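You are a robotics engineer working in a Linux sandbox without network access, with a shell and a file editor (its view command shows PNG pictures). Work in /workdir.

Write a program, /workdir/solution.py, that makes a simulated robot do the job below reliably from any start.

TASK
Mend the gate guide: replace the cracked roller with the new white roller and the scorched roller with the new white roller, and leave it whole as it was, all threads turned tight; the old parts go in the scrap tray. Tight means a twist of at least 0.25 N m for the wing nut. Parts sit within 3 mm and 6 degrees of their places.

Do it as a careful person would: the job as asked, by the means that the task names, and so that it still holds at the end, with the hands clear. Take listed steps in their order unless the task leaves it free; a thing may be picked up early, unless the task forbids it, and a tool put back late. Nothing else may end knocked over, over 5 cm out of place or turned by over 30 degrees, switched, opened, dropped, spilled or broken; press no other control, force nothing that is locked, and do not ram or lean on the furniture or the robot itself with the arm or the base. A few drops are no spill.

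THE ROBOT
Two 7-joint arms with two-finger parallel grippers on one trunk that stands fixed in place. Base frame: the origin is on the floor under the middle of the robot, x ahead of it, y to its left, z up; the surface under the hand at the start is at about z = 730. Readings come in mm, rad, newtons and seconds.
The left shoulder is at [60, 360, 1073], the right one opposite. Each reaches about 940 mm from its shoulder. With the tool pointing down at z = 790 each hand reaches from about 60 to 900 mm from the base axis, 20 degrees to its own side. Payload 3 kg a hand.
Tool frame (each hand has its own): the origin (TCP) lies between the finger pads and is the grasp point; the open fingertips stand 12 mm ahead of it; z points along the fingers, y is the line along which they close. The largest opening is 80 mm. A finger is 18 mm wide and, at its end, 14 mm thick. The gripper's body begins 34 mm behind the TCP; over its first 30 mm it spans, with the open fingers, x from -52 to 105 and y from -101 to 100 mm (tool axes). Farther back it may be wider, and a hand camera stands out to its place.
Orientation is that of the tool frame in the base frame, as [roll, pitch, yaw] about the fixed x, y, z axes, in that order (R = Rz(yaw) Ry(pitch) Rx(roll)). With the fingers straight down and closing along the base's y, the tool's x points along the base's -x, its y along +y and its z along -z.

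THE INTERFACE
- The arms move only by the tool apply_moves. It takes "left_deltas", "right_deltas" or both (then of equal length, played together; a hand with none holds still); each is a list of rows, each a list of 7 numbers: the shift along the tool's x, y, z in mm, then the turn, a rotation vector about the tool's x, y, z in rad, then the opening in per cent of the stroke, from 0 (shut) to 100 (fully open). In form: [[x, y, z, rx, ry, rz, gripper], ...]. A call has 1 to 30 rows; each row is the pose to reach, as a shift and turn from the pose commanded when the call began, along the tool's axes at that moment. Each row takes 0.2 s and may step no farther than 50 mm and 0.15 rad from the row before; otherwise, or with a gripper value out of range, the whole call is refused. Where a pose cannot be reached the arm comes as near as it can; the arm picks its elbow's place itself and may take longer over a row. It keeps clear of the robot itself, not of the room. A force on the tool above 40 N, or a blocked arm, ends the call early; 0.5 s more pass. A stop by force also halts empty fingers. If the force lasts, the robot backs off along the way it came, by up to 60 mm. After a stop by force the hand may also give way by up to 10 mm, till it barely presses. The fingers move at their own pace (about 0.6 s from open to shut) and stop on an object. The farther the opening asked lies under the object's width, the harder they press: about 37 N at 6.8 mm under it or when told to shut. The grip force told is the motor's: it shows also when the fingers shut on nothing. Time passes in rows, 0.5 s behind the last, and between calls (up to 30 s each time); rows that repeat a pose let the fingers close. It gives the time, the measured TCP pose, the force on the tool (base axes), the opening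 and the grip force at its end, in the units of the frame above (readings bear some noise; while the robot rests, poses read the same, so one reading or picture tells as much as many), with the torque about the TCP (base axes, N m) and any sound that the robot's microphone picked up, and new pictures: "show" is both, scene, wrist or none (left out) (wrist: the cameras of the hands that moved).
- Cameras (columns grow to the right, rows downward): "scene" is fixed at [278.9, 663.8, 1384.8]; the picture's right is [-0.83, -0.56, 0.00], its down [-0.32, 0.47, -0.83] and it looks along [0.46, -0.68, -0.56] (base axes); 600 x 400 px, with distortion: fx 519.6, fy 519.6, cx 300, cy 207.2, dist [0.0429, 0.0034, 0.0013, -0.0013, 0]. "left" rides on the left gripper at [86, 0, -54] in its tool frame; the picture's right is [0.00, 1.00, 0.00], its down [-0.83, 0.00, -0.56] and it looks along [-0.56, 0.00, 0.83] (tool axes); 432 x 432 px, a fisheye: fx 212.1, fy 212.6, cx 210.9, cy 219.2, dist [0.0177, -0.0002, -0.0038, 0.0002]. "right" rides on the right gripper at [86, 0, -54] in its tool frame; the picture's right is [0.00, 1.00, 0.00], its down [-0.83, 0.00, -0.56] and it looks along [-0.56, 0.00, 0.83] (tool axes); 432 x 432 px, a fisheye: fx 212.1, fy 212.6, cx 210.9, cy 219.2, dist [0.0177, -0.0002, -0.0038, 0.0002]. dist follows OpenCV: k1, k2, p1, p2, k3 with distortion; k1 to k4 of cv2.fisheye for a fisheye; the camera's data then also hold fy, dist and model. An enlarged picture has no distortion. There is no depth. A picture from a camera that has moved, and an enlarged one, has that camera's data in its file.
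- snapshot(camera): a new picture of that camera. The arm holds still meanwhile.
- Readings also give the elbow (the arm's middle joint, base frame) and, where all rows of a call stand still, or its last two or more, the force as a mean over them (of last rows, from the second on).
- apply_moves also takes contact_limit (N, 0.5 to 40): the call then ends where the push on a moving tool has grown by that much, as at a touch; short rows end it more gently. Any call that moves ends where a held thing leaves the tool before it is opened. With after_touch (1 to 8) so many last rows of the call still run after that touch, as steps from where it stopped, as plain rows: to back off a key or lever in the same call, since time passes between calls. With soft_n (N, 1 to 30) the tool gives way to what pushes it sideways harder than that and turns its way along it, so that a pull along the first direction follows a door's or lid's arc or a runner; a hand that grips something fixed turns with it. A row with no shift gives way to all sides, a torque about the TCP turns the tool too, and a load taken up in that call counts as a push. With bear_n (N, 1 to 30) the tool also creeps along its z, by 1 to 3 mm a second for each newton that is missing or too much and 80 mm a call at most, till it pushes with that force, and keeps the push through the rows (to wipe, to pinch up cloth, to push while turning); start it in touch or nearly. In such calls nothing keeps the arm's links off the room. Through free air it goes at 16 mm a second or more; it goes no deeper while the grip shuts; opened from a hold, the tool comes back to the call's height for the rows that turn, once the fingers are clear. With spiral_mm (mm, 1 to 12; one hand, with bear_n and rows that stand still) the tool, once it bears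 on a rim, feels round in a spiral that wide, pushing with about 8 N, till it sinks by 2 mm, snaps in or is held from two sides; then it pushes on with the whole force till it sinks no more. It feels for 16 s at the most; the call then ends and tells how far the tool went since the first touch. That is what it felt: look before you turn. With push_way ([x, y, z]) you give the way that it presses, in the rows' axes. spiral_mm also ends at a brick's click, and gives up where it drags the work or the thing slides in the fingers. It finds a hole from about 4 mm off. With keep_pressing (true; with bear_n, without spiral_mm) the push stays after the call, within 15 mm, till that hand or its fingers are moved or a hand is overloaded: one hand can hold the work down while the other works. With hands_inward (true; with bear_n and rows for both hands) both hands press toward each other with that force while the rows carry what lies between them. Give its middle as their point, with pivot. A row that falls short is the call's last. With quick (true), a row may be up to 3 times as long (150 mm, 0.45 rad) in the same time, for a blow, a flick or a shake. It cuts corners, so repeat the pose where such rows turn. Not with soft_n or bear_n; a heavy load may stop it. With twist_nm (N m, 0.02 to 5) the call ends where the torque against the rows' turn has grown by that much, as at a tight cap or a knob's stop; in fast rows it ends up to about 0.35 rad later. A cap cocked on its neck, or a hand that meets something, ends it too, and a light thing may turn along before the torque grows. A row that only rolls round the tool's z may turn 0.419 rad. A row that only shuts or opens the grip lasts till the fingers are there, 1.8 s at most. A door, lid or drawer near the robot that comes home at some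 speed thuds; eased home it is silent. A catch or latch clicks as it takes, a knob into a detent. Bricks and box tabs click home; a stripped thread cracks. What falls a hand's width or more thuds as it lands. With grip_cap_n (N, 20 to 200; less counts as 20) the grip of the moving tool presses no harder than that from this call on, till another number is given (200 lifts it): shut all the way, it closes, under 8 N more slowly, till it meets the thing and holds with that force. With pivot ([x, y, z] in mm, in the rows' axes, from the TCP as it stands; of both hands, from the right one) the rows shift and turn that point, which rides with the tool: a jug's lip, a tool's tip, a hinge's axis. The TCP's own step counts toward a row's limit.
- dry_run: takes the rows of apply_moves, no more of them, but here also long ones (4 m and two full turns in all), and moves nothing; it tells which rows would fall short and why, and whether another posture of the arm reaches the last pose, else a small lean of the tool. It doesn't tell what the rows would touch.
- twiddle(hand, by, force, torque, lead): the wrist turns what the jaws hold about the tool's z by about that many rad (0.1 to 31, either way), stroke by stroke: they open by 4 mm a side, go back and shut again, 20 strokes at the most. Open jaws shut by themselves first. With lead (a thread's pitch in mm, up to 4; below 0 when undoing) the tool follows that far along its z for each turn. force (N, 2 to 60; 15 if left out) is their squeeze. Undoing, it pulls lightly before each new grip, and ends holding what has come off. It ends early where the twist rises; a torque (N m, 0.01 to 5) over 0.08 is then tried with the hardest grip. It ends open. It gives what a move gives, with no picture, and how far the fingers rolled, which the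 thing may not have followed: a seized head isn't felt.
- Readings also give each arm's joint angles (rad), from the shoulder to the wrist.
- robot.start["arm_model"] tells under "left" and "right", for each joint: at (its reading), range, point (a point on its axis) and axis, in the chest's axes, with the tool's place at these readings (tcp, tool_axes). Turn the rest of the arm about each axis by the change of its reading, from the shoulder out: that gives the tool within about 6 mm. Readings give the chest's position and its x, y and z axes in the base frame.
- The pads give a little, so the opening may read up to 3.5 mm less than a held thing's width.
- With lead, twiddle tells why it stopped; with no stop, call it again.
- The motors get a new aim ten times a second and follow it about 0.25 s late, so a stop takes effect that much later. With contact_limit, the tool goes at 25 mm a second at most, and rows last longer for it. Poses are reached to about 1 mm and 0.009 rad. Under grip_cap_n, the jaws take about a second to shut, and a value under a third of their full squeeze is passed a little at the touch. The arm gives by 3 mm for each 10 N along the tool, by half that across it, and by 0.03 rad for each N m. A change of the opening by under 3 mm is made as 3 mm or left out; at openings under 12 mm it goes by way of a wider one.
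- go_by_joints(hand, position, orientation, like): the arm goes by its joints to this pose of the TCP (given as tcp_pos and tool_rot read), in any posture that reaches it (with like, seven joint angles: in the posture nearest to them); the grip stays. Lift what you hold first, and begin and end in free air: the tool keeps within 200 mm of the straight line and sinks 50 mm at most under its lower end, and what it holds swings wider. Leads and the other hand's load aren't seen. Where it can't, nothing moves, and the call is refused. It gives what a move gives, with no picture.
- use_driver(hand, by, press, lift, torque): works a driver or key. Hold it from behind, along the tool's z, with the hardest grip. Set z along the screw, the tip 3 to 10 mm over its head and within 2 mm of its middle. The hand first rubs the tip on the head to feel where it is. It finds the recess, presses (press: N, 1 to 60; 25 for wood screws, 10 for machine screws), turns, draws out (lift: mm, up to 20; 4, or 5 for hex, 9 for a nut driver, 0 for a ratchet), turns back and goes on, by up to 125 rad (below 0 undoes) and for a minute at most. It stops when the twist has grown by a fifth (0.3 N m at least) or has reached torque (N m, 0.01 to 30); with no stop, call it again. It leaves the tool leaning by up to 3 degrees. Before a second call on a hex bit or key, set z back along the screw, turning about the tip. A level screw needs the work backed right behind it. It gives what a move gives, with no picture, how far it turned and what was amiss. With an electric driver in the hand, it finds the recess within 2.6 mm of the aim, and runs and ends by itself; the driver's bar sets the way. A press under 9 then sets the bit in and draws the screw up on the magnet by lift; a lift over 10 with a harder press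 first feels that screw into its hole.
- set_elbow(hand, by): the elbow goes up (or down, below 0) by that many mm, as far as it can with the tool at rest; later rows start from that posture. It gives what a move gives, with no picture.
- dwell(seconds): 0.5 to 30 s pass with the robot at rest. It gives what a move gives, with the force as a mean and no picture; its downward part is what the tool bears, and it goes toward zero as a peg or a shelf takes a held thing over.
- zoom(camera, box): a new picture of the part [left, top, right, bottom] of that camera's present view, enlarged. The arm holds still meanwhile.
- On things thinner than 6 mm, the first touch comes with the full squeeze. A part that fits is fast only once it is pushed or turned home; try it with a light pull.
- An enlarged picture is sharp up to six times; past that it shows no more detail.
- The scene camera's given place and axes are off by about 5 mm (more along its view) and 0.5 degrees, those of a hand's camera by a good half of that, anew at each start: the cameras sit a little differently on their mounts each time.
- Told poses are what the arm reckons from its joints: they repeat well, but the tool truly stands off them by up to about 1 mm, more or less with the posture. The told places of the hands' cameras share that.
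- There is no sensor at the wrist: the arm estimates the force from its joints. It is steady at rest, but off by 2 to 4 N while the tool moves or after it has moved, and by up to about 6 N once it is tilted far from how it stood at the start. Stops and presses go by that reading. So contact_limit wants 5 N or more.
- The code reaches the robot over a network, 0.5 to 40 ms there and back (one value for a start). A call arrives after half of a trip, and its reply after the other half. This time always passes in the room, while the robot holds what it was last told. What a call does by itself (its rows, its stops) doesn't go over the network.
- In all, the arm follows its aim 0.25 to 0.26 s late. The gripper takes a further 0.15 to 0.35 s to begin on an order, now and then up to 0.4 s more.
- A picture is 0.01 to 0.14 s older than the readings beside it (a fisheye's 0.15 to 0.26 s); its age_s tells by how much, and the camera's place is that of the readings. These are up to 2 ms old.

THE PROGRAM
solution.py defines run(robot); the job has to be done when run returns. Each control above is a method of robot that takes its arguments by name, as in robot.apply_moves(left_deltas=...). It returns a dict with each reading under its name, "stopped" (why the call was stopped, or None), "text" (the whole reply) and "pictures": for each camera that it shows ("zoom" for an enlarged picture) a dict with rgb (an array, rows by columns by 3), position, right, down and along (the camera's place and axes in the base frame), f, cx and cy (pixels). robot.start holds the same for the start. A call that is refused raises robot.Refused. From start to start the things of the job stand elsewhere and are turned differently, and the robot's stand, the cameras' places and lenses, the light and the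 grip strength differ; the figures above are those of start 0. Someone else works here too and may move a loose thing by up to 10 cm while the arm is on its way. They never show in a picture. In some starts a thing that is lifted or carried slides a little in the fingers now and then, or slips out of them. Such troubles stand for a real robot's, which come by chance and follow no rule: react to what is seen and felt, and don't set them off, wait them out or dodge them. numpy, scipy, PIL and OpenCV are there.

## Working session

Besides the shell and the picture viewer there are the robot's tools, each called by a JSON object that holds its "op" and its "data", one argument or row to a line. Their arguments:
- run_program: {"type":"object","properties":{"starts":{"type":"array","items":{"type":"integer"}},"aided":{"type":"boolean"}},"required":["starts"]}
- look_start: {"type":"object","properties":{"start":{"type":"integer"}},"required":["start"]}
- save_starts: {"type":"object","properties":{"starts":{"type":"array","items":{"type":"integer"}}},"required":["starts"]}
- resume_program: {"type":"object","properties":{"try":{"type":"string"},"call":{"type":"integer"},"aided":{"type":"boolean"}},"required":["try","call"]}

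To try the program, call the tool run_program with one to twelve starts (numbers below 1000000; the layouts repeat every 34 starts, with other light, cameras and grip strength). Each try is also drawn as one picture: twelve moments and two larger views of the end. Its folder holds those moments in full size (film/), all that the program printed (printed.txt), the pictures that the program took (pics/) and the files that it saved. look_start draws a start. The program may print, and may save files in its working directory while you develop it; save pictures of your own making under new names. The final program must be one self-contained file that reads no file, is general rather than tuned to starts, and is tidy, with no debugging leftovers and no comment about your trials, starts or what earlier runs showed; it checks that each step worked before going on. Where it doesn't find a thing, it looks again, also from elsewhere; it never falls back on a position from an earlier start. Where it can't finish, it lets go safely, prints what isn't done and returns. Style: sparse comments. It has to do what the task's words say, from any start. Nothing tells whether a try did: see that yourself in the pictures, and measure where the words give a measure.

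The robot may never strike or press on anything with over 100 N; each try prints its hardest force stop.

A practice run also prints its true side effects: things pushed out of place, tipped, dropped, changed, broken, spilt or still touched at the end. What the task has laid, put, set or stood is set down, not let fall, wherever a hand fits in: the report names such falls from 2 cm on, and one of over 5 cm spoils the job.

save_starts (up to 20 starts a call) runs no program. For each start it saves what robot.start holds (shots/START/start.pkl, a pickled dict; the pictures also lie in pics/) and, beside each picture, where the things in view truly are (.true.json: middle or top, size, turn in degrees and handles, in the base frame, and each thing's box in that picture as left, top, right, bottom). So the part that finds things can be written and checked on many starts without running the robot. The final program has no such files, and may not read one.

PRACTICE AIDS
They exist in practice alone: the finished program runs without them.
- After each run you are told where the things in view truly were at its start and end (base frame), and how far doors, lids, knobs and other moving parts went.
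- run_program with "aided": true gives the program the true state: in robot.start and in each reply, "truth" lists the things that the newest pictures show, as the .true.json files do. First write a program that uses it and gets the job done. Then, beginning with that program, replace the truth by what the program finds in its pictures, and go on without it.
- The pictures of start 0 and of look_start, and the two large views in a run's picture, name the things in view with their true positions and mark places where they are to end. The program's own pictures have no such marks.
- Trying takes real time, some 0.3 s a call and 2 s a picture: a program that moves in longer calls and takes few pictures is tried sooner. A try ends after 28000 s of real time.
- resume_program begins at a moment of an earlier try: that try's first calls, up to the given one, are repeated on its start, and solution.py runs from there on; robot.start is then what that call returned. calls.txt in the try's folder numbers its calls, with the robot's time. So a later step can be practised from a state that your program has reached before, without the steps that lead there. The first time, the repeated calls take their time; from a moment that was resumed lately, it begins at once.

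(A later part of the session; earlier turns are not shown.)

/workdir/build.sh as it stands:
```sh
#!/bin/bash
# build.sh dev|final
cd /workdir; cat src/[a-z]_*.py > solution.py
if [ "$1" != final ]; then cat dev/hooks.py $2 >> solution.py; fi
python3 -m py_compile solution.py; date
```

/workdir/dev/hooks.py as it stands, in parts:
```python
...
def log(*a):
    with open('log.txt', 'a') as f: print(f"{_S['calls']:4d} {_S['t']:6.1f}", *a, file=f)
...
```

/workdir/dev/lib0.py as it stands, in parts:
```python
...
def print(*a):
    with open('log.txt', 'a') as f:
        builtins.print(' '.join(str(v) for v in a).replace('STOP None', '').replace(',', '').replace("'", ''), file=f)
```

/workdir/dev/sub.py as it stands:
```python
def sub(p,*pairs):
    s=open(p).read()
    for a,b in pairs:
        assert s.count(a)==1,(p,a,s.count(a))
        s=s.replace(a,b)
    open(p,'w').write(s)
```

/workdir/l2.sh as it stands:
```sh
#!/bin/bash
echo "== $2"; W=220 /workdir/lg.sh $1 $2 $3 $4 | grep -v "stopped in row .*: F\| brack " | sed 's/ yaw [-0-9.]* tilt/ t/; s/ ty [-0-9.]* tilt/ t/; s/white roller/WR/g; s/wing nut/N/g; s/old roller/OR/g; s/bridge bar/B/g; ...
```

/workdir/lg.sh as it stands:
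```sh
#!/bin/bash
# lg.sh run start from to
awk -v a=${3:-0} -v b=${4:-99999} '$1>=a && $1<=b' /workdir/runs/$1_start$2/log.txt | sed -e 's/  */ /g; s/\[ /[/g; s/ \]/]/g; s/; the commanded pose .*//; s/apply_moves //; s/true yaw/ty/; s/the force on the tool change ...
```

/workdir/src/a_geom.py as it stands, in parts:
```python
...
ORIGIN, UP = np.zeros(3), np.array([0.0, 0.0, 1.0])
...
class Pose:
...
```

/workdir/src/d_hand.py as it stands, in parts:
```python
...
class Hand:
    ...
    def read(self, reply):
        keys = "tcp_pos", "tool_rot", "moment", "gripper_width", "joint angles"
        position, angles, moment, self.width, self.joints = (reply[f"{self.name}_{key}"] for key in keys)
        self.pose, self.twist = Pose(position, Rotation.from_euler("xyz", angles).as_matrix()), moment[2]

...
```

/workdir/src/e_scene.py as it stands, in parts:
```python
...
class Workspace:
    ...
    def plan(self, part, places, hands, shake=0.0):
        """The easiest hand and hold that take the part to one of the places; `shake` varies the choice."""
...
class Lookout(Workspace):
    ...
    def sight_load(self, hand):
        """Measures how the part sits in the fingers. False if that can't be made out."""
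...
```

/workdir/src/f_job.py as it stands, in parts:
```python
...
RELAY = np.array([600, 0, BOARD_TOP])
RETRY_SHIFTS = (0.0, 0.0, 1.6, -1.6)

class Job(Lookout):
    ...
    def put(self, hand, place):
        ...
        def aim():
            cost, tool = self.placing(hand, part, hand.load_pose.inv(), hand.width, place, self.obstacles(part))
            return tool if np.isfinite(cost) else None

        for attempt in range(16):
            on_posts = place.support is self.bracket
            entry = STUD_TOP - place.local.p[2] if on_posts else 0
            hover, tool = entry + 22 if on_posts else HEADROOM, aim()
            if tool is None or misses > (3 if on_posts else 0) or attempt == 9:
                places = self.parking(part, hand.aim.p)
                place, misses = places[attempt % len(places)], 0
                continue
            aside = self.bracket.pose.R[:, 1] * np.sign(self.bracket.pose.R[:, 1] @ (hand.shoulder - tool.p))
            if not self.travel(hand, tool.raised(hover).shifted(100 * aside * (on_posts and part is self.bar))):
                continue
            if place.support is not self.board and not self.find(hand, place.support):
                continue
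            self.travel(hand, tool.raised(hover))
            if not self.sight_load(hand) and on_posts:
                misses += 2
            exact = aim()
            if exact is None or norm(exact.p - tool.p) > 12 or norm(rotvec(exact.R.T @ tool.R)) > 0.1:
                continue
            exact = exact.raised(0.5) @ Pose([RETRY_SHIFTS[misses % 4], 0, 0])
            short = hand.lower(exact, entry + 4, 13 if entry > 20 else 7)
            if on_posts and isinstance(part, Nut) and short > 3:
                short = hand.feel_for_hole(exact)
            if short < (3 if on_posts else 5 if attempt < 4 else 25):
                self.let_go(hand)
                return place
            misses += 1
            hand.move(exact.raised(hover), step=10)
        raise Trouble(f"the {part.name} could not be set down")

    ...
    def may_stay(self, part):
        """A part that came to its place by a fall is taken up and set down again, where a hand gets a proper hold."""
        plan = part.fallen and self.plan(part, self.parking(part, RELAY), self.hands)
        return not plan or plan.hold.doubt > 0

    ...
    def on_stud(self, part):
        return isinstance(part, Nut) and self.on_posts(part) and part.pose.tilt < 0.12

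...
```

```bash
cd /workdir && cat > dev/ins.py <<'E'
import glob,re,sys,numpy as np
n=0
for d in sorted(glob.glob(sys.argv[1])):
    try: L=open(d+'/log.txt').read().split('\n')
    except: continue
    seq=None
    for l in L+['0 0 STEP']:
        w=l.split()
        if len(w)<3: continue
        if w[2] in('pick','STEP') and (len(w)<4 or w[3]!='False'):
            if seq and len(seq)>1:
                n+=1
                if len(seq)>2: print(d[5:],*seq)
            seq=[' '.join(w[4:7])+l[l.index('] [')+1:l.index('stretch')]] if ' to bracket' in l else None
        if seq is None: continue
        if w[2]=='brack': b=l.split('ERR ')[-1].split(' true')[0] if 'ERR' in l else ''
        if w[2]=='load': e=l.split('ERR ')[-1].split(' true')[0] if 'ERR' in l else ''
        if w[2]=='lower' and w[-1]!='None': seq.append(f'\n     {w[0]} short {w[4]} off {l.split("off ")[1].split(" w")[0]} B{b} L{e}')
print(n)
E
python3 dev/ins.py 'runs/0[23][0-9]_*' | grep -A12 "^02[2-9]\|^03" | cut -c1-120 | tail -120
```

```text
022_start2 right wing nut [ 0.  -0.1 22.2]  
     396 short 18.4 off [ 1.  -0.5 18.4] B[-1.   1.1  0. ] L[-1.4 -0.3  0.9] 
     404 short 18.5 off [ 0.6  0.3 18.5] B[-0.8  0.3  0. ] L[-2.  -0.   0.1] 
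     412 short 19.7 off [ 0.5  0.6 19.7] B[-1.4  0.2  0. ] L[-2.1 -0.5  0.6] 
     420 short 19.6 off [ 0.3 -0.1 19.6] B[-1.2  0.3  0. ] L[-1.5 -0.2  1.2] 
     427 short 0.5 off [-0.4 -0.1  0.5] B[-1.2  0.3  0. ] L[-1.7  0.3  0.8]
022_start2 right wing nut [ 0.  -0.  37.9]  
     448 short 17.2 off [ 0.1  0.3 17.2] B[-1.5  0.8  0. ] L[-1.8 -0.3  0.1] 
     456 short 18.1 off [ 0.8 -0.  18.1] B[-2.  1.  0.] L[-2.  -0.4  0.8] 
     464 short 19.8 off [-0.3  0.2 19.8] B[-0.8 -0.6  0. ] L[-2.1 -0.3  0.2] 
     474 short 17.0 off [ 0.9  0.3 17. ] B[-0.9 -0.9  0. ] L[-0.2  0.2 -0.8] 
     481 short 2.5 off [ 0.1 -0.1  2.5] B[-0.9 -0.9  0. ] L[-0.1  1.3 -0.8]
022_start2 right wing nut [ 0.  -0.1 39.6]  
     502 short 18.2 off [ 0.6  0.3 18.2] B[-0.8 -0.4  0. ] L[-1.8 -0.4  0.7] 
     510 short 18.0 off [ 0.5  0.2 18. ] B[-1.  -0.5  0. ] L[-2.5 -0.3  1. ] 
     518 short 19.2 off [-0.2  0.1 19.2] B[-1.8  0.8  0. ] L[-1.8 -0.8  0.6] 
     529 short 16.6 off [-0.5 -0.1 16.6] B[-1.5 -0.9  0. ] L[-2.6 -1.  -0.3] 
     536 short -0.1 off [-0.3 -0.3 -0.1] B[-1.5 -0.9  0. ] L[-5.1 -1.3  0.4]
022_start2 right wing nut [ 0.  -0.1 25.6]  
     557 short 17.9 off [ 1.1 -0.1 17.9] B[-1.3  1.1  0. ] L[-0.7 -0.2  0.4] 
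     565 short 17.8 off [ 0.6 -0.2 17.8] B[-1.4  1.2  0. ] L[-1.5 -0.5  0.7] 
     573 short 20.0 off [ 0.1  0.1 20. ] B[-1.  -0.8  0. ] L[-1.6  0.   0.3] 
     581 short 19.9 off [ 0.3  0.6 19.9] B[-1.5  0.5  0. ] L[-3.1 -2.4  2.8] 
     588 short 2.0 off [0.6 0.4 2. ] B[-1.5  0.5  0. ] L[-2.3 -1.6  0.6]
022_start2 right wing nut [ 1.6 -3.7 23.2]  
     609 short 18.5 off [ 0.6  0.4 18.5] B[-1.2 -0.6  0. ] L[-1.6 -0.1  0.5] 
     617 short 17.7 off [ 0.9  0.7 17.7] B[-1.2  0.4  0. ] L[-1.6 -0.2  0.6] 
     625 short 19.0 off [ 0.4  0.  19. ] B[-1.5  0.5  0. ] L[-0.6 -0.6  0.4] 
     636 short 19.1 off [ 0.5  0.4 19.1] B[-1.5  0.2  0. ] L[-2.4 -0.3  1.9] 
     646 short 2.6 off [-0.2  0.   2.6] B[-1.5  0.2  0. ] L[-1.4 -0.3 -1. ]
022_start2 right wing nut [  0.    0.  123.4]  
     667 short 17.7 off [-0.   0.3 17.7] B[-1.1  1.1  0. ] L[-0.5 -0.4 -0.5] 
     675 short 17.7 off [ 0.2  0.1 17.7] B[-1.4  0.6  0. ] L[-1.3  0.2  0.2] 
     683 short 18.7 off [ 0.8  0.4 18.7] B[-1.6  0.4  0. ] L[-0.9  0.7 -0.5] 
     691 short 17.4 off [-0.3 -0.5 17.4] B[-1.7  0.3  0. ] L[-1.2  0.6 -0.2] 
     698 short 2.3 off [-0.6  0.7  2.3] B[-1.7  0.3  0. ] L[ 1.  -1.7  1.8]
022_start2 right wing nut [  0.   -0.1 -25.3]  
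     719 short 18.7 off [-0.6  0.  18.7] B[-1.3  0.5  0. ] L[-1.8 -0.6  1.9] 
     730 short 18.9 off [ 0.1 -0.4 18.9] B[-1.2 -0.5  0. ] L[-3.  -0.2  1.6] 
     738 short 18.9 off [ 1.1  0.2 18.9] B[-1.6 -0.4  0. ] L[-2.7 -0.6  1.4] 
     746 short 18.4 off [-0.3 -0.3 18.4] B[-1.8  0.2  0. ] L[-2.6 -0.2  1. ] 
     755 short 0.2 off [-0.2  0.4  0.2] B[-1.8  0.2  0. ] L[ 0.4  1.2 -2.5]
022_start2 right wing nut [ 0.  -0.1 44.9]  
     776 short 18.6 off [-0.   0.5 18.6] B[-0.7 -0.1  0. ] L[-2.2 -0.4  1. ] 
     784 short 18.0 off [ 0.5 -0.1 18. ] B[-1.5  1.1  0. ] L[-2.5 -0.7  1.1] 
     792 short 18.3 off [-0.1  0.4 18.3] B[-1.7  1.2  0. ] L[-1.8 -0.3  0.6] 
     803 short 17.6 off [-0.4 -0.3 17.6] B[-0.8  1.   0. ] L[-1.4  0.1  0.1] 
     810 short 0.4 off [ 0.4 -0.1  0.4] B[-0.8  1.   0. ] L[-1.7 -0.4 -0.1]
022_start2 right wing nut [ 0.  -0.1 33.1]  
     831 short 17.5 off [-0.3  0.5 17.5] B[-1.1  0.8  0. ] L[-1.  -0.3 -0.6] 
     839 short 17.3 off [ 1.   0.7 17.3] B[-1.2  0.6  0. ] L[-1.5  0.2  0.4] 
     847 short 19.4 off [-0.1  0.4 19.4] B[-1.3  0.6  0. ] L[-0.8  0.3 -0.6] 
     858 short 17.5 off [ 0.6 -0.5 17.5] B[-1.6 -0.6  0. ] L[-1.9 -0.4  0.8] 
     865 short 0.6 off [ 0.1 -0.5  0.6] B[-1.6 -0.6  0. ] L[-1.2  0.1  0.4]
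022_start2 right wing nut [ 0.1 -0.  34.4]  
     886 short 18.1 off [-0.1 -0.1 18.1] B[-0.6 -0.1  0. ] L[-2.  -0.2  1.1] 
     894 short 19.5 off [ 0.  -0.3 19.5] B[-1.1  0.5  0. ] L[-1.8 -0.6  0.9] 
     902 short 16.8 off [ 0.3  0.3 16.8] B[-0.7  0.   0. ] L[-1.2 -0.1  0.7] 
     910 short 17.7 off [-0.4 -0.3 17.7] B[-1.   0.7  0. ] L[-6.3 -2.2  2.3] 
     919 short 0.1 off [ 0.1 -0.7  0.1] B[-1.   0.7  0. ] L[-1.5  0.5 -0.7]
022_start2 right wing nut [  0.1   0.  102.6]  
     940 short 18.1 off [ 1.1  0.2 18.1] B[-2.   0.3  0. ] L[-1.5  0.1 -0.6] 
     948 short 18.2 off [ 0.4  0.2 18.2] B[-1.8  1.1  0. ] L[-0.7 -0.2 -0.5] 
     956 short 19.4 off [ 0.6  0.1 19.4] B[-1.4  1.   0. ] L[-0.8  0.3 -0.4] 
     964 short 17.3 off [ 0.4 -0.3 17.3] B[-1.6  1.4  0. ] L[-1.   0.5 -0.5] 
     971 short 0.7 off [-0.2 -0.4  0.7] B[-1.6  1.4  0. ] L[-0.5  0.6 -0.3]
022_start32 right white roller [  0.5 -25.8   0.8]  
     270 short 56.5 off [ 0.4  0.7 56.5] B[-0.9  0.1 -3. ] L[-0.8  0.2 -3.2] 
     276 short 2.2 off [ 2.2 -0.5  2.2] B[-1.2  0.3 -3. ] L[-0.7 -0.1 -2.7]
028_start11 right white roller [  3.1 -45.8 183.8]  
     302 short 81.5 off [ 1.1  0.6 81.5] B[-2.7  0.1  0.6] L[-6.7 -2.5 -6.6] 
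     308 short 79.1 off [ 0.2  0.2 79.1] B[-2.9 -0.1  0.6] L[-6.9 -1.7 -7. ] 
     314 short 71.9 off [ 0.2 -0.4 71.9] B[-3.  -0.1  0.6] L[-7.5 -2.1 -7. ] 
     320 short 74.6 off [ 0.3 -0.2 74.6] B[-2.9  0.   0.6] L[-7.  -2.6 -6.1] 
     327 short 0.4 off [ 0.3 -0.1  0.4] B[-2.9  0.   0.6] L[-5.2  1.1 -7.5]
029_start206 right bridge bar [  0.1  -0.  100. ]  
     286 short 23.6 off [ 0.2  0.6 23.6] B[-0.6  2.   0.5] L[-0.7  0.9  0.3] 
     293 short 1.0 off [-0.4 -0.7  1. ] B[-0.5  2.1  0.5] L[-0.7  1.5  0.8]
029_start212 right white roller [-15.3 -27.6 -29.1]  
     230 short 12.1 off [ 1.7  1.  12.1] B[-3.2 -0.3  0.1] L[-1.9  1.  -0.5] 
     236 short 2.0 off [1.8 1.2 2. ] B[-2.6 -0.8  0.1] L[-2.4  0.9  0.5]
030_start208 right white roller [ -0.  -20.1  -0.4]  
     292 short 53.8 off [-0.2  0.1 53.8] B[-0.8 -0.4  0.5] L[-1.3  0.3 -0.1] 
     298 short 1.7 off [1.2 0.1 1.7] B[-0.8 -0.6  0.5] L[-0.6  0.1  0.2]
030_start223 left wing nut [ 0.1 -0.1 21. ]  
     401 short 16.0 off [ 0.1 -0.3 16. ] B[-0.4  1.5  0.8] L[ 0.4 -1.1 12.7] 
     409 short 11.5 off [ 1.4 -1.7 11.5] B[-1.   0.9  0.8] L[ 0.1 -1.1 13.5]
030_start226 right white roller [  8.4 -34.5  13.6]  
     217 short 53.8 off [-0.4 -0.3 53.8] B[-0.9 -2.4  0.9] L[-0.2 -1.1  0.7] 
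     224 short 53.7 off [-0.4 -0.7 53.7] B[-0.9 -2.3  0.9] L[ 0.6 -0.4  0.6] 
     231 short 54.9 off [-0.5  0.5 54.9] B[-0.9 -2.3  0.9] L[ 0.6 -1.1  0.2] 
     237 short -0.2 off [-0.4  0.5 -0.2] B[-0.6 -1.5  0.9] L[-0.4 -1.3  1.1]
232
```

```bash
cd /workdir && python3 - <<'E'
exec(open('dev/sub.py').read())
sub('src/f_job.py',("RETRY_SHIFTS = (0.0, 0.0, 1.6, -1.6)","RETRY_SHIFTS = [ORIGIN, ORIGIN, (1.6, 0, 0), (-1.0, 1.2, 0), (-1.0, -1.2, 0)]"),
("misses > (3 if on_posts else 0)","misses >= (len(RETRY_SHIFTS) if on_posts else 1)"),
("""            if not self.sight_load(hand) and on_posts:
                misses += 2
""","""            seen = self.sight_load(hand)
"""),
("Pose([RETRY_SHIFTS[misses % 4], 0, 0])","Pose(RETRY_SHIFTS[misses])"),
("5 if attempt < 4 else 25","5 if seen and attempt < 4 else 25"),
("            misses += 1\n","            misses += 1 if seen else 3\n"),
("plan = part.fallen and self.plan(","plan = part.fallen and not self.on_stud(part) and self.plan("))
E
./build.sh dev; sed -n 36,72p src/f_job.py
```

```text
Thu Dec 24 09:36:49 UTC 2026
        hand.lower(hold.tool, 0)
        self.let_go(hand)
        return False

    def put(self, hand, place):
        """Sets the load down at the place, or on the board if it won't go there. Gives the place that took it."""
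        part, misses = hand.load, 0

        def aim():
            cost, tool = self.placing(hand, part, hand.load_pose.inv(), hand.width, place, self.obstacles(part))
            return tool if np.isfinite(cost) else None

        for attempt in range(16):
            on_posts = place.support is self.bracket
            entry = STUD_TOP - place.local.p[2] if on_posts else 0
            hover, tool = entry + 22 if on_posts else HEADROOM, aim()
            if tool is None or misses >= (len(RETRY_SHIFTS) if on_posts else 1) or attempt == 9:
                places = self.parking(part, hand.aim.p)
                place, misses = places[attempt % len(places)], 0
                continue
            aside = self.bracket.pose.R[:, 1] * np.sign(self.bracket.pose.R[:, 1] @ (hand.shoulder - tool.p))
            if not self.travel(hand, tool.raised(hover).shifted(100 * aside * (on_posts and part is self.bar))):
                continue
            if place.support is not self.board and not self.find(hand, place.support):
                continue
            self.travel(hand, tool.raised(hover))
            seen = self.sight_load(hand)
            exact = aim()
            if exact is None or norm(exact.p - tool.p) > 12 or norm(rotvec(exact.R.T @ tool.R)) > 0.1:
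                continue
            exact = exact.raised(0.5) @ Pose(RETRY_SHIFTS[misses])
            short = hand.lower(exact, entry + 4, 13 if entry > 20 else 7)
            if on_posts and isinstance(part, Nut) and short > 3:
                short = hand.feel_for_hole(exact)
            if short < (3 if on_posts else 5 if seen and attempt < 4 else 25):
                self.let_go(hand)
                return place
```

{"op": "run_program", "data": {
  "starts": [227,228,229,230,231,232,233,234,235,236,237,223],
  "aided": true
}}

```text
start 227: the program ran to its end; ended at 932 s after 455 calls; force stops 0; side effects: none; picture: runs/031_start227/film.png
truly, at the start (base frame, mm): guide bracket middle [680.0, 21.0, 794.0], turned -84.0 degrees; white roller middle [799.0, -65.0, 768.0], turned 11.0 degrees; white roller middle [760.0, -227.0, 768.0], turned -70.0 degrees; bridge bar middle [680.0, 21.0, 827.0], turned -84.0 degrees; wing nut middle [674.0, 73.0, 844.0], turned -84.0 degrees; wing nut middle [685.0, -30.0, 844.0], turned -84.0 degrees; cracked roller middle [674.0, 73.0, 794.0], turned -84.0 degrees; scorched roller middle [685.0, -30.0, 794.0], turned -84.0 degrees; scrap tray top [823.0, 331.0, 746.0], turned -90.0 degrees; scrap tray middle [823.0, 331.0, 756.0], turned -90.0 degrees; brown job board middle [742.0, 62.0, 736.0], turned -90.0 degrees
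truly, at the end (base frame, mm): guide bracket middle [680.0, 22.0, 794.0], turned -84.0 degrees; white roller middle [674.0, 73.0, 794.0], turned 33.0 degrees; white roller middle [686.0, -30.0, 794.0], turned -56.0 degrees; bridge bar middle [679.0, 21.0, 827.0], turned -84.0 degrees; wing nut middle [674.0, 73.0, 844.0], turned -53.0 degrees; wing nut middle [685.0, -30.0, 844.0], turned 114.0 degrees; cracked roller middle [826.0, 374.0, 772.0], turned -57.0 degrees; scorched roller middle [811.0, 289.0, 772.0], turned -21.0 degrees; scrap tray top [823.0, 331.0, 746.0], turned -90.0 degrees; cloth middle [602.0, -511.0, 741.0], its own corners [[629.0, -551.0, 731.0], [663.0, -452.0, 731.0], [526.0, -430.0, 731.0], [537.0, -571.0, 733.0]], 54% lying open; scrap tray middle [823.0, 331.0, 756.0], turned -90.0 degrees
The gate guide is mended and the old rollers are in the scrap tray.

start 228: the program ran to its end; ended at 902 s after 449 calls; force stops 0; side effects: none; picture: runs/031_start228/film.png
truly, at the start (base frame, mm): guide bracket middle [753.0, 1.0, 794.0], turned -120.0 degrees; white roller middle [689.0, -176.0, 768.0], turned -74.0 degrees; white roller middle [715.0, -326.0, 768.0], turned -1.0 degrees; bridge bar middle [753.0, 1.0, 827.0], turned -120.0 degrees; wing nut middle [779.0, 46.0, 844.0], turned -120.0 degrees; wing nut middle [726.0, -44.0, 844.0], turned -120.0 degrees; cracked roller middle [779.0, 46.0, 794.0], turned -120.0 degrees; scorched roller middle [726.0, -44.0, 794.0], turned -120.0 degrees; scrap tray top [789.0, 255.0, 746.0], turned -90.0 degrees; brown job board middle [707.0, -14.0, 736.0], turned -90.0 degrees
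truly, at the end (base frame, mm): guide bracket middle [752.0, 0.0, 794.0], turned -120.0 degrees; white roller middle [779.0, 45.0, 794.0], turned -51.0 degrees; white roller middle [725.0, -45.0, 794.0], turned 26.0 degrees; bridge bar middle [752.0, 0.0, 827.0], turned -121.0 degrees; wing nut middle [778.0, 45.0, 844.0], turned 127.0 degrees; wing nut middle [726.0, -45.0, 844.0], turned 0.0 degrees; cracked roller middle [790.0, 296.0, 772.0], turned -96.0 degrees; scorched roller middle [789.0, 215.0, 772.0], turned -148.0 degrees; scrap tray top [789.0, 255.0, 746.0], turned -90.0 degrees; cloth middle [552.0, -561.0, 741.0], its own corners [[579.0, -601.0, 731.0], [613.0, -502.0, 731.0], [476.0, -480.0, 731.0], [487.0, -621.0, 733.0]], 54% lying open; scrap tray middle [789.0, 255.0, 756.0], turned -90.0 degrees
The gate guide is mended and the old rollers are in the scrap tray.

start 229: the program ran to its end; ended at 910 s after 460 calls; force stops 0; side effects: none; picture: runs/031_start229/film.png
truly, at the start (base frame, mm): guide bracket middle [677.0, 97.0, 794.0], turned -123.0 degrees; white roller middle [810.0, 36.0, 768.0], turned 115.0 degrees; white roller middle [832.0, -187.0, 768.0], turned -116.0 degrees; bridge bar middle [677.0, 97.0, 827.0], turned -123.0 degrees; wing nut middle [705.0, 141.0, 844.0], turned -123.0 degrees; wing nut middle [649.0, 54.0, 844.0], turned -123.0 degrees; cracked roller middle [705.0, 141.0, 794.0], turned -123.0 degrees; scorched roller middle [649.0, 54.0, 794.0], turned -123.0 degrees; scrap tray top [788.0, 409.0, 746.0], turned -92.0 degrees; cloth middle [552.0, -461.0, 741.0], its own corners [[579.0, -501.0, 731.0], [613.0, -402.0, 731.0], [476.0, -380.0, 731.0], [487.0, -521.0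, 733.0]], 54% lying open; scrap tray middle [788.0, 409.0, 756.0], turned -92.0 degrees; brown job board middle [696.0, 143.0, 736.0], turned -92.0 degrees
truly, at the end (base frame, mm): guide bracket middle [677.0, 97.0, 794.0], turned -123.0 degrees; white roller middle [705.0, 141.0, 794.0], turned 98.0 degrees; white roller middle [648.0, 54.0, 794.0], turned -93.0 degrees; bridge bar middle [677.0, 97.0, 827.0], turned -123.0 degrees; wing nut middle [706.0, 141.0, 844.0], turned 135.0 degrees; wing nut middle [649.0, 54.0, 844.0], turned 125.0 degrees; cracked roller middle [791.0, 450.0, 772.0], turned -100.0 degrees; scorched roller middle [785.0, 367.0, 772.0], turned -49.0 degrees; scrap tray top [788.0, 409.0, 746.0], turned -92.0 degrees; cloth middle [552.0, -461.0, 741.0], its own corners [[579.0, -501.0, 731.0], [613.0, -402.0, 731.0], [476.0, -380.0, 731.0], [487.0, -521.0, 733.0]], 54% lying open; scrap tray middle [788.0, 409.0, 756.0], turned -92.0 degrees
The gate guide is mended and the old rollers are in the scrap tray.

start 230: the program ran to its end; ended at 925 s after 453 calls; force stops 0; side effects: none; picture: runs/031_start230/film.png
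truly, at the start (base frame, mm): guide bracket middle [687.0, -32.0, 794.0], turned -70.0 degrees; white roller middle [813.0, -133.0, 768.0], turned -60.0 degrees; white roller middle [741.0, -372.0, 768.0], turned 89.0 degrees; bridge bar middle [687.0, -32.0, 827.0], turned -70.0 degrees; wing nut middle [669.0, 17.0, 844.0], turned -70.0 degrees; wing nut middle [705.0, -81.0, 844.0], turned -70.0 degrees; cracked roller middle [669.0, 17.0, 794.0], turned -70.0 degrees; scorched roller middle [705.0, -81.0, 794.0], turned -70.0 degrees; scrap tray top [786.0, 225.0, 746.0], turned -90.0 degrees; scrap tray middle [786.0, 225.0, 756.0], turned -90.0 degrees
truly, at the end (base frame, mm): guide bracket middle [687.0, -32.0, 794.0], turned -70.0 degrees; white roller middle [669.0, 17.0, 794.0], turned -29.0 degrees; white roller middle [704.0, -81.0, 794.0], turned 112.0 degrees; bridge bar middle [687.0, -32.0, 827.0], turned -70.0 degrees; wing nut middle [670.0, 17.0, 844.0], turned 0.0 degrees; wing nut middle [705.0, -81.0, 844.0], turned 174.0 degrees; cracked roller middle [788.0, 268.0, 772.0], turned -52.0 degrees; scorched roller middle [786.0, 186.0, 772.0], turned -87.0 degrees; scrap tray top [786.0, 225.0, 746.0], turned -90.0 degrees; cloth middle [552.0, -611.0, 741.0], its own corners [[579.0, -651.0, 731.0], [613.0, -552.0, 731.0], [476.0, -530.0, 731.0], [487.0, -671.0, 733.0]], 54% lying open
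The gate guide is mended and the old rollers are in the scrap tray.

start 231: the program ran to its end; ended at 897 s after 449 calls; force stops 0; side effects: none; picture: runs/031_start231/film.png
truly, at the start (base frame, mm): guide bracket middle [684.0, -20.0, 794.0], turned -99.0 degrees; white roller middle [799.0, 178.0, 768.0], turned -124.0 degrees; white roller middle [821.0, -111.0, 768.0], turned -70.0 degrees; bridge bar middle [684.0, -20.0, 827.0], turned -99.0 degrees; wing nut middle [693.0, 31.0, 844.0], turned -99.0 degrees; wing nut middle [676.0, -71.0, 844.0], turned -99.0 degrees; cracked roller middle [693.0, 31.0, 794.0], turned -99.0 degrees; scorched roller middle [676.0, -71.0, 794.0], turned -99.0 degrees; scrap tray top [760.0, 422.0, 746.0], turned -90.0 degrees; brown job board middle [679.0, 153.0, 736.0], turned -90.0 degrees; scrap tray middle [760.0, 422.0, 756.0], turned -90.0 degrees; cloth middle [552.0, -461.0, 741.0], its own corners [[579.0, -501.0, 731.0], [613.0, -402.0, 731.0], [476.0, -380.0, 731.0], [487.0, -521.0, 733.0]], 54% lying open
truly, at the end (base frame, mm): guide bracket middle [684.0, -20.0, 794.0], turned -100.0 degrees; white roller middle [693.0, 31.0, 794.0], turned -136.0 degrees; white roller middle [675.0, -72.0, 794.0], turned -60.0 degrees; bridge bar middle [684.0, -21.0, 827.0], turned -100.0 degrees; wing nut middle [692.0, 31.0, 844.0], turned -56.0 degrees; wing nut middle [675.0, -71.0, 844.0], turned -61.0 degrees; cracked roller middle [761.0, 463.0, 772.0], turned -66.0 degrees; scorched roller middle [761.0, 382.0, 772.0], turned -27.0 degrees; scrap tray top [760.0, 422.0, 746.0], turned -90.0 degrees; cloth middle [552.0, -461.0, 741.0], its own corners [[579.0, -501.0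, 731.0], [613.0, -402.0, 731.0], [476.0, -380.0, 731.0], [487.0, -521.0, 733.0]], 54% lying open; scrap tray middle [760.0, 422.0, 756.0], turned -90.0 degrees
The gate guide is mended and the old rollers are in the scrap tray.

start 232: the program ran to its end; ended at 950 s after 476 calls; force stops 0; side effects: none; picture: runs/031_start232/film.png
truly, at the start (base frame, mm): guide bracket middle [722.0, -186.0, 794.0], turned -60.0 degrees; white roller middle [888.0, -188.0, 768.0], turned -94.0 degrees; white roller middle [863.0, -392.0, 768.0], turned 110.0 degrees; bridge bar middle [722.0, -186.0, 827.0], turned -60.0 degrees; wing nut middle [695.0, -141.0, 844.0], turned -60.0 degrees; wing nut middle [748.0, -231.0, 844.0], turned -60.0 degrees; cracked roller middle [695.0, -141.0, 794.0], turned -60.0 degrees; scorched roller middle [748.0, -231.0, 794.0], turned -60.0 degrees; scrap tray top [844.0, 235.0, 746.0], turned -88.0 degrees; scrap tray middle [844.0, 235.0, 756.0], turned -88.0 degrees
truly, at the end (base frame, mm): guide bracket middle [720.0, -186.0, 794.0], turned -60.0 degrees; white roller middle [694.0, -141.0, 794.0], turned -62.0 degrees; white roller middle [746.0, -231.0, 794.0], turned 110.0 degrees; bridge bar middle [720.0, -186.0, 827.0], turned -60.0 degrees; wing nut middle [694.0, -141.0, 844.0], turned 153.0 degrees; wing nut middle [746.0, -231.0, 844.0], turned -19.0 degrees; cracked roller middle [846.0, 276.0, 772.0], turned -22.0 degrees; scorched roller middle [827.0, 193.0, 772.0], turned 5.0 degrees; scrap tray top [844.0, 235.0, 746.0], turned -88.0 degrees; cloth middle [652.0, -611.0, 741.0], its own corners [[679.0, -651.0, 731.0], [713.0, -552.0, 731.0], [576.0, -530.0, 731.0], [587.0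, -671.0, 733.0]], 54% lying open
The gate guide is mended and the old rollers are in the scrap tray.

start 233: the program ran to its end; ended at 905 s after 450 calls; force stops 0; side effects: none; picture: runs/031_start233/film.png
truly, at the start (base frame, mm): guide bracket middle [715.0, -291.0, 794.0], turned -87.0 degrees; white roller middle [682.0, -154.0, 768.0], turned -86.0 degrees; white roller middle [788.0, -435.0, 768.0], turned -57.0 degrees; bridge bar middle [715.0, -291.0, 827.0], turned -87.0 degrees; wing nut middle [713.0, -239.0, 844.0], turned -87.0 degrees; wing nut middle [718.0, -343.0, 844.0], turned -87.0 degrees; cracked roller middle [713.0, -239.0, 794.0], turned -87.0 degrees; scorched roller middle [718.0, -343.0, 794.0], turned -87.0 degrees; scrap tray top [749.0, 188.0, 746.0], turned -87.0 degrees; cloth middle [552.0, -661.0, 741.0], its own corners [[579.0, -701.0, 731.0], [613.0, -602.0, 731.0], [476.0, -580.0, 731.0], [487.0, -721.0, 733.0]], 54% lying open
truly, at the end (base frame, mm): guide bracket middle [715.0, -293.0, 794.0], turned -87.0 degrees; white roller middle [712.0, -242.0, 794.0], turned -139.0 degrees; white roller middle [718.0, -345.0, 794.0], turned -43.0 degrees; bridge bar middle [715.0, -294.0, 827.0], turned -87.0 degrees; wing nut middle [712.0, -241.0, 844.0], turned 164.0 degrees; wing nut middle [718.0, -345.0, 844.0], turned -28.0 degrees; cracked roller middle [750.0, 143.0, 772.0], turned -25.0 degrees; scorched roller middle [717.0, 225.0, 772.0], turned -62.0 degrees; scrap tray top [750.0, 188.0, 746.0], turned -87.0 degrees; cloth middle [552.0, -661.0, 741.0], its own corners [[579.0, -701.0, 731.0], [613.0, -602.0, 731.0], [476.0, -580.0, 731.0], [487.0, -721.0, 733.0]],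 54% lying open
The gate guide is mended and the old rollers are in the scrap tray.

start 234: the program ran to its end; ended at 996 s after 506 calls; force stops 0; side effects: none; picture: runs/031_start234/film.png
truly, at the start (base frame, mm): guide bracket middle [626.0, 82.0, 794.0], turned -52.0 degrees; white roller middle [777.0, 21.0, 768.0], turned 99.0 degrees; white roller middle [778.0, -355.0, 768.0], turned 32.0 degrees; bridge bar middle [626.0, 82.0, 827.0], turned -52.0 degrees; wing nut middle [595.0, 124.0, 844.0], turned -52.0 degrees; wing nut middle [658.0, 41.0, 844.0], turned -52.0 degrees; cracked roller middle [595.0, 124.0, 794.0], turned -52.0 degrees; scorched roller middle [658.0, 41.0, 794.0], turned -52.0 degrees; scrap tray top [781.0, 266.0, 746.0], turned -95.0 degrees; scrap tray middle [781.0, 266.0, 756.0], turned -95.0 degrees; brown job board middle [679.0, 4.0, 736.0], turned -95.0 degrees
truly, at the end (base frame, mm): guide bracket middle [626.0, 83.0, 794.0], turned -53.0 degrees; white roller middle [595.0, 124.0, 794.0], turned 124.0 degrees; white roller middle [658.0, 41.0, 794.0], turned 70.0 degrees; bridge bar middle [627.0, 83.0, 827.0], turned -52.0 degrees; wing nut middle [595.0, 124.0, 844.0], turned -51.0 degrees; wing nut middle [658.0, 41.0, 844.0], turned -57.0 degrees; cracked roller middle [786.0, 307.0, 772.0], turned -43.0 degrees; scorched roller middle [779.0, 226.0, 772.0], turned -102.0 degrees; scrap tray top [781.0, 266.0, 746.0], turned -95.0 degrees; cloth middle [552.0, -611.0, 741.0], its own corners [[579.0, -651.0, 731.0], [613.0, -552.0, 731.0], [476.0, -530.0, 731.0], [487.0, -671.0, 733.0]], 54% lying open; scrap tray middle [781.0, 266.0, 756.0], turned -95.0 degrees
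the old roller slipped out of the fingers
The gate guide is mended and the old rollers are in the scrap tray.

start 235: the program ran to its end; ended at 1037 s after 516 calls; force stops 0; side effects: none; picture: runs/031_start235/film.png
truly, at the start (base frame, mm): guide bracket middle [751.0, -252.0, 794.0], turned -79.0 degrees; white roller middle [862.0, 33.0, 768.0], turned -6.0 degrees; white roller middle [888.0, -187.0, 768.0], turned 127.0 degrees; bridge bar middle [751.0, -252.0, 827.0], turned -79.0 degrees; wing nut middle [741.0, -201.0, 844.0], turned -79.0 degrees; wing nut middle [762.0, -303.0, 844.0], turned -79.0 degrees; cracked roller middle [741.0, -201.0, 794.0], turned -79.0 degrees; scorched roller middle [762.0, -303.0, 794.0], turned -79.0 degrees; scrap tray top [794.0, 322.0, 746.0], turned -86.0 degrees; cloth middle [602.0, -511.0, 741.0], its own corners [[629.0, -551.0, 731.0], [663.0, -452.0, 731.0], [526.0, -430.0, 731.0], [537.0, -571.0, 733.0]], 54% lying open; brown job board middle [732.0, 47.0, 736.0], turned -86.0 degrees
truly, at the end (base frame, mm): guide bracket middle [753.0, -251.0, 794.0], turned -79.0 degrees; white roller middle [742.0, -200.0, 794.0], turned -19.0 degrees; white roller middle [763.0, -301.0, 794.0], turned 113.0 degrees; bridge bar middle [753.0, -251.0, 827.0], turned -79.0 degrees; wing nut middle [743.0, -200.0, 844.0], turned 161.0 degrees; wing nut middle [763.0, -302.0, 844.0], turned -26.0 degrees; cracked roller middle [792.0, 364.0, 772.0], turned -109.0 degrees; scorched roller middle [796.0, 281.0, 772.0], turned -79.0 degrees; scrap tray top [794.0, 322.0, 746.0], turned -86.0 degrees; cloth middle [602.0, -511.0, 741.0], its own corners [[629.0, -551.0, 731.0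], [663.0, -452.0, 731.0], [526.0, -430.0, 731.0], [537.0, -571.0, 733.0]], 54% lying open; scrap tray middle [794.0, 322.0, 756.0], turned -86.0 degrees
The gate guide is mended and the old rollers are in the scrap tray.

start 236: the program ran to its end; ended at 965 s after 479 calls; force stops 0; side effects: none; picture: runs/031_start236/film.png
truly, at the start (base frame, mm): guide bracket middle [683.0, -3.0, 794.0], turned -138.0 degrees; white roller middle [837.0, -116.0, 768.0], turned -84.0 degrees; white roller middle [885.0, -315.0, 768.0], turned 106.0 degrees; bridge bar middle [683.0, -3.0, 827.0], turned -138.0 degrees; wing nut middle [722.0, 31.0, 844.0], turned -138.0 degrees; wing nut middle [644.0, -38.0, 844.0], turned -138.0 degrees; cracked roller middle [722.0, 31.0, 794.0], turned -138.0 degrees; scorched roller middle [644.0, -38.0, 794.0], turned -138.0 degrees; scrap tray top [782.0, 274.0, 746.0], turned -89.0 degrees; scrap tray middle [782.0, 274.0, 756.0], turned -89.0 degrees; brown job board middle [706.0, 3.0, 736.0], turned -89.0 degrees
truly, at the end (base frame, mm): guide bracket middle [684.0, -2.0, 794.0], turned -139.0 degrees; white roller middle [723.0, 32.0, 794.0], turned -84.0 degrees; white roller middle [645.0, -36.0, 794.0], turned 121.0 degrees; bridge bar middle [684.0, -2.0, 827.0], turned -139.0 degrees; wing nut middle [723.0, 32.0, 844.0], turned -179.0 degrees; wing nut middle [645.0, -37.0, 844.0], turned 112.0 degrees; cracked roller middle [783.0, 316.0, 772.0], turned -123.0 degrees; scorched roller middle [783.0, 234.0, 772.0], turned -138.0 degrees; scrap tray top [782.0, 274.0, 746.0], turned -89.0 degrees; cloth middle [552.0, -611.0, 741.0], its own corners [[579.0, -651.0, 731.0],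 [613.0, -552.0, 731.0], [476.0, -530.0, 731.0], [487.0, -671.0, 733.0]], 54% lying open; scrap tray middle [782.0, 274.0, 756.0], turned -89.0 degrees
The gate guide is mended and the old rollers are in the scrap tray.

start 237: the program ran to its end; ended at 1020 s after 484 calls; force stops 0; side effects: none; picture: runs/031_start237/film.png
truly, at the start (base frame, mm): guide bracket middle [674.0, -144.0, 794.0], turned -68.0 degrees; white roller middle [685.0, 11.0, 768.0], turned -129.0 degrees; white roller middle [822.0, -370.0, 768.0], turned 101.0 degrees; bridge bar middle [674.0, -144.0, 827.0], turned -68.0 degrees; wing nut middle [654.0, -96.0, 844.0], turned -68.0 degrees; wing nut middle [694.0, -192.0, 844.0], turned -68.0 degrees; cracked roller middle [654.0, -96.0, 794.0], turned -68.0 degrees; scorched roller middle [694.0, -192.0, 794.0], turned -68.0 degrees; scrap tray top [793.0, 230.0, 746.0], turned -90.0 degrees
truly, at the end (base frame, mm): guide bracket middle [673.0, -144.0, 794.0], turned -68.0 degrees; white roller middle [653.0, -95.0, 794.0], turned -108.0 degrees; white roller middle [692.0, -192.0, 794.0], turned 100.0 degrees; bridge bar middle [672.0, -143.0, 827.0], turned -68.0 degrees; wing nut middle [653.0, -95.0, 844.0], turned 165.0 degrees; wing nut middle [692.0, -192.0, 844.0], turned -15.0 degrees; cracked roller middle [793.0, 271.0, 772.0], turned -36.0 degrees; scorched roller middle [794.0, 190.0, 772.0], turned 31.0 degrees; scrap tray top [793.0, 230.0, 746.0], turned -90.0 degrees; cloth middle [552.0, -611.0, 741.0], its own corners [[579.0, -651.0, 731.0], [613.0, -552.0, 731.0], [476.0, -530.0, 731.0], [487.0, -671.0, 733.0]], 54% lying open
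The gate guide is mended and the old rollers are in the scrap tray.

start 223: the program ran to its end; ended at 971 s after 486 calls; force stops 0; side effects: none; picture: runs/031_start223/film.png
truly, at the start (base frame, mm): guide bracket middle [674.0, -10.0, 794.0], turned -58.0 degrees; white roller middle [863.0, -182.0, 768.0], turned -102.0 degrees; white roller middle [775.0, -229.0, 768.0], turned -37.0 degrees; bridge bar middle [674.0, -10.0, 827.0], turned -58.0 degrees; wing nut middle [646.0, 34.0, 844.0], turned -58.0 degrees; wing nut middle [702.0, -54.0, 844.0], turned -58.0 degrees; cracked roller middle [646.0, 34.0, 794.0], turned -58.0 degrees; scorched roller middle [702.0, -54.0, 794.0], turned -58.0 degrees; scrap tray top [787.0, 271.0, 746.0], turned -91.0 degrees; scrap tray middle [787.0, 271.0, 756.0], turned -91.0 degrees; brown job board middle [702.0, 2.0, 736.0], turned -91.0 degrees
truly, at the end (base frame, mm): guide bracket middle [673.0, -10.0, 794.0], turned -58.0 degrees; white roller middle [701.0, -55.0, 794.0], turned -81.0 degrees; white roller middle [645.0, 34.0, 794.0], turned 2.0 degrees; bridge bar middle [673.0, -10.0, 827.0], turned -58.0 degrees; wing nut middle [646.0, 34.0, 844.0], turned 9.0 degrees; wing nut middle [701.0, -54.0, 844.0], turned 118.0 degrees; cracked roller middle [788.0, 312.0, 772.0], turned -35.0 degrees; scorched roller middle [786.0, 231.0, 772.0], turned -99.0 degrees; scrap tray top [787.0, 271.0, 746.0], turned -91.0 degrees; cloth middle [552.0, -561.0, 741.0], its own corners [[579.0, -601.0, 731.0], [613.0, -502.0, 731.0], [476.0, -480.0, 731.0], [487.0, -621.0, 733.0]], 54% lying open; scrap tray middle [787.0, 271.0, 756.0], turned -91.0 degrees
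the white roller slipped out of the fingers
The gate guide is mended and the old rollers are in the scrap tray.
```

```bash
cd /workdir; python3 dev/summ.py 031 | cut -c1-900; python3 dev/wrist.py 'runs/031_*' | awk '$2<90'; ./l2.sh 031 233 175 290 | cut -c1-170 | grep -i "OR\|tray"
```

```text
223 |0 fl1.0 fl0.9 |1 u p |2 u p |3 p |4 p p 218:HUNT-roller st ex t0 p 241:slid[0,0,3][0,-1,0] |5 p p |6 p |7 p T0.10:0.66,0.65 |8 p 410:short3.4 412:FEEL--0.5 T-0.05:0.45,0.62 |9 |10 win0.58
227 |0 fl1.0 fl1.0 |1 u p |2 u p |3 p |4 p p |5 p p |6 p |7 p T0.03:0.57,0.69 |8 p T0.04:0.8,0.84 |9 |10 
228 |0 fl0.6 fl0.9 |1 u p |2 u p |3 p |4 p p |5 p p |6 p |7 p T0.00:0.5,0.67 |8 p T0.00:0.6,0.65 |9 |10 
229 |0 fl1.0 fl1.0 |1 u p |2 u p |3 p |4 p 203:HUNT-roller st ex t0 p |5 p 249:slid[0,0,4][0,-1,0] p |6 p |7 p T0.11:0.61,0.8 |8 p T0.06:0.6,0.66 |9 |10 
230 |0 fl0.2 fl0.0 |1 u p |2 u p drift[-2, -2, 1] |3 p |4 p p |5 p p |6 p |7 p T-0.01:0.52,0.85 |8 p T0.07:0.72,0.7 drift[-1, -3, 0] |9 |10 loa0.58
231 |0 fl0.0 fl1.0 |1 u p |2 u p |3 p |4 p p |5 p p |6 p |7 p T0.10:0.58,0.75 |8 p T0.22:0.81,0.81 |9 |10 win0.59 loa0.55
232 |0 fl0.0 fl0.9 |1 u p |2 u p |3 p |4 p p |5 p p p |6 p |7 p T0.05:0.61,0.7 |8 p T0.04:0.5,0.72 |9 |10 win0.58
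233 |0 fl0.0 fl0.6 |1 u p |2 u p |3 p |4 p p |5 p p |6 p |7 p T0.00:0.54,0.61 |8 p 377:short4.5 379:FEEL--0.5 T0.02:0.54,0.76 |9 |10 loa0.56
234 |0 fl0.8 fl1.0 |1 u p |2 u p |3 p |4 p 186:!the_held_thing_left_the_tool; p p |5 p 253:slid[1,0,6][0,-1,0] p |6 p 293:short8.4 pickFalse 299:HUNT-bar st ex t0 p |7 p T-0.02:0.47,0.6 |8 p T-0.07:0.45,0.54 |9 |10 loa0.56
235 |0 fl0.2 fl0.5 |1 u p |2 u p |3 p |4 p 188:!the_held_thing_left_the_tool; 191:short35.6 pickFalse 198:HUNT-roller ex t0 p p |5 p p p |6 p |7 p T0.05:0.62,0.65 |8 p T0.02:0.76,0.7 |9 |10 
236 |0 fl0.2 fl1.0 |1 u p |2 u p |3 p |4 p p |5 p 253:HUNT-roller st ex t0 p |6 p |7 p T0.07:0.59,0.66 |8 p F0.23:0.12,0.28 T0.23:0.85,1.07 |9 |10 win0.59
237 |0 fl0.0 fl0.1 |1 u p |2 u p |3 p |4 p p |5 p p |6 p |7 p 348:!the_held_thing_left_the_tool; T0.09:0.72,1.01 359:HUNT-nut ex st ex t0 T0.18:1.02,1.1 |8 p T0.04:0.55,0.78 |9 |10 win0.53 loa0.55
031_start235 85 -82 325 right [ 731. -241.  943.] [-0.13  0.97  0.21] [ 888. -186.  792.]
031_start235 85 -82 326 right [ 731. -241.  943.] [-0.13  0.97  0.21] [ 888. -186.  792.]
182 sight v36 right 0.77 OR [711.9 -241. 795.1] t 0.2 | ERR [-0.1 -1. 1.1] t 0
182 pick - right OR 39.5 [711.8 -241. 818.6] [-6.7 -34.9 -11.2] s494 cost 4.8 to scrap tray 0
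185 lower short 0.0 off [-0.2 -0.2 0.] w 61.9 s494 None
189 sight v37 right 0.82 scrap tray [748.2 184.7 756.6] t 0.0 | ERR [-0.8 -3.3 0.6] t 0
190 load v38 0.74 w 39.1 slid [-0. 0.6 0.1] [-0.6 -0.9 0.1] OR [749.7 145.6 833.7] t 1.0 | ERR [-0.3 -1.4 -0.3] t 0
192 lower short 0.3 off [0.3 -0.4 0.3] w 39.1 s684 OR
195 sight v39 right 0.83 scrap tray [748.2 184.9 756.6] t 0.1 | ERR [-0.8 -3.1 0.6] t 0
199 sight v41 right 0.81 OR [750.3 142. 772.3] t 0.1 | ERR [0.3 -1. 0.3] t 0
207 lower short -0.3 off [0.5 0.1 -0.3] w 61.9 s572 None
214 lower short 1.2 off [-0.4 1.1 1.2] w 39.1 s582 WR
221 STEP replace the scorched roller cpu 38
227 sight v51 right 0.74 OR [717.3 -345.6 794.8] t 0.1 | ERR [-0.7 -1.6 0.8] t 0
227 pick - right OR 39.5 [717.2 -345.6 818.3] [10.5 -34.1 17.2] s487 cost 6.8 to scrap tray 0
230 lower short -0.4 off [0.1 0.1 -0.4] w 61.9 s487 None
234 sight v52 right 0.84 scrap tray [747.8 185.2 756.6] t 0.0 | ERR [-1.2 -2.8 0.6] t 0
235 load v53 0.65 w 39.1 slid [-0.1 0.6 -0.] [-0.6 -1.7 -0.] OR [717.5 223.8 834.] t 1.5 | ERR [-0.5 -1.2 1.] t 0
237 lower short 0.7 off [0.3 0.2 0.7] w 39.1 s708 OR
240 sight v54 right 0.85 scrap tray [747.7 185.2 756.6] t 0.0 | ERR [-1.3 -2.8 0.6] t 0
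244 sight v56 right 0.75 OR [716.8 223.6 772.3] t 0.1 | ERR [-0.2 -1.4 0.3] t 0
252 lower short 0.5 off [-0.3 -0.3 0.5] w 61.9 s648 None
259 lower short 0.1 off [0.5 1.5 0.] w 39.4 s570 WR
274 lower short -0.3 off [0.2 0.4 -0.3] w 53.7 s477 None
282 lower short 0.1 off [-0.1 0.8 0.1] w 32.0 s571 B
```

```bash
cd /workdir && awk '$1>=300 && $1<=392' runs/031_start237/log.txt | cut -c1-210; grep -h " tight " runs/0[23]*/log.txt | python3 -c "
import sys,numpy as np
a=[]
for l in sys.stdin:
    try: t=eval(l[l.index('['):]);s=float(l.split('slack')[1].split()[0]);a.append((max(t)-s,max(t)))
    except Exception: pass
a=np.array(a);print(len(a),np.percentile(a,[5,25,50,75,95,100],axis=0).round(2))"; grep -l crack runs/*/log.txt | head -1;  grep -h "heard" runs/*/log.txt | sed 's/.*heard: //; s/ |.*//' | sort | uniq -c
```

```text
 302  609.1   brack v73 right True 0.79 bracket [ 672.9 -144.7  794.1] yaw -67.2 tilt 0.1 | ERR [-0.1 -0.7  0.1] true yaw -68.0 tilt 0
 303  609.1   load v74 True 0.56 w 20.2 slid [-0.  -0.9 -1.4] [-1.  -1.3 -0.2] wing nut [652.7 -96.2 880.9] yaw 24.0 tilt 1.4 | ERR [-0.3 -0.2 -0.1] true yaw -157.0 tilt 1
 305  613.2   lower short 0.5 off [0.4 0.1 0.5] w 20.2 stretch 566 wing nut
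 308  616.7   brack v75 right True 0.83 bracket [ 672.  -143.5  794.1] yaw -66.9 tilt 0.1 | ERR [-1.   0.5  0.1] true yaw -68.0 tilt 0
 312  619.3   sight v77 right True 0.59 wing nut [653.1 -96.2 852.3] yaw 23.3 tilt 0.7 | ERR [ 0.1 -0.2 -0.7] true yaw -157.0 tilt 0
 314  623.5   brack v78 right True 0.83 bracket [ 672.7 -143.4  794.1] yaw -67.3 tilt 0.1 | ERR [-0.3  0.6  0.1] true yaw -68.0 tilt 0
 318  626.2   sight v80 right True 0.56 wing nut [653.  -95.9 852.4] yaw 23.4 tilt 0.7 | ERR [-0.   0.1 -0.6] true yaw -157.0 tilt 0
 321  632.8   lower short -0.5 off [ 0.  -0.4 -0.5] w 37.1 stretch 561 None
 322  634.2   run_down 8.3
 347  728.0    ! apply_moves stopped in row 28 (right hand): the torque grew by the amount asked; the commanded pose is now the measured one
 348  728.6    ! apply_moves stopped in row 1 (right hand): the held thing left the tool; the commanded pose is now the measured one
 351  731.5   tight True slack 0.09 [-0.16, -0.05, 0.72, 1.01]
 355  735.9   brack v81 right True 0.83 bracket [ 671.9 -143.8  794.1] yaw -67.7 tilt 0.0 | ERR [-1.1  0.2  0.1] true yaw -68.0 tilt 0
 359  738.6   sight v83 right False 0.37 wing nut [652.4 -96.1 843.3] yaw -13.4 tilt 0.0 | ERR [-0.6 -0.1 -0.7] true yaw 171.0 tilt 0
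 359  738.6   HUNT wing nut cpu 52
 365  750.9   examine v86 False [652.1 -95.7 844.1] [[653.0, -96.0, 844.0], 0]
 369  784.3   station v88 [652.4 -96.1 742. ]
 375  794.0   examine v91 True [672.8 -96.5 845.3] [[653.0, -96.0, 844.0], 0]
 375  794.0   HUNTED v91 0.55 cpu 104 wing nut [652.8 -96.2 843.4] yaw -8.6 tilt 0.0 | ERR [-0.2 -0.2 -0.6] true yaw 171.0 tilt 0 on bracket [-51.4   0.5 101.4]
 377  822.8   brack v92 right True 0.83 bracket [ 672.3 -143.5  794.1] yaw -67.4 tilt 0.0 | ERR [-0.7  0.5  0.1] true yaw -68.0 tilt 0
 381  825.4   sight v94 right True 0.53 wing nut [653.  -95.9 843.2] yaw -8.7 tilt 0.4 | ERR [ 0.   0.1 -0.8] true yaw 171.0 tilt 0
 384  832.0   lower short -0.4 off [-0.4 -0.  -0.4] w 37.4 stretch 562 None
 385  833.4   run_down 0.0
 386  836.0    ! apply_moves stopped in row 10 (right hand): the torque grew by the amount asked; the commanded pose is now the measured one
 388  837.4   tight True slack 0.18 [1.02, 1.1]
 392  841.8   brack v95 right True 0.86 bracket [ 672.1 -143.8  794.1] yaw -67.7 tilt 0.0 | ERR [-0.9  0.2  0.1] true yaw -68.0 tilt 0
111 [[0.24 0.36]
 [0.61 0.62]
 [0.66 0.68]
 [0.74 0.77]
 [0.84 0.98]
 [0.93 1.16]]
runs/017_start3/log.txt
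     45 thud
```

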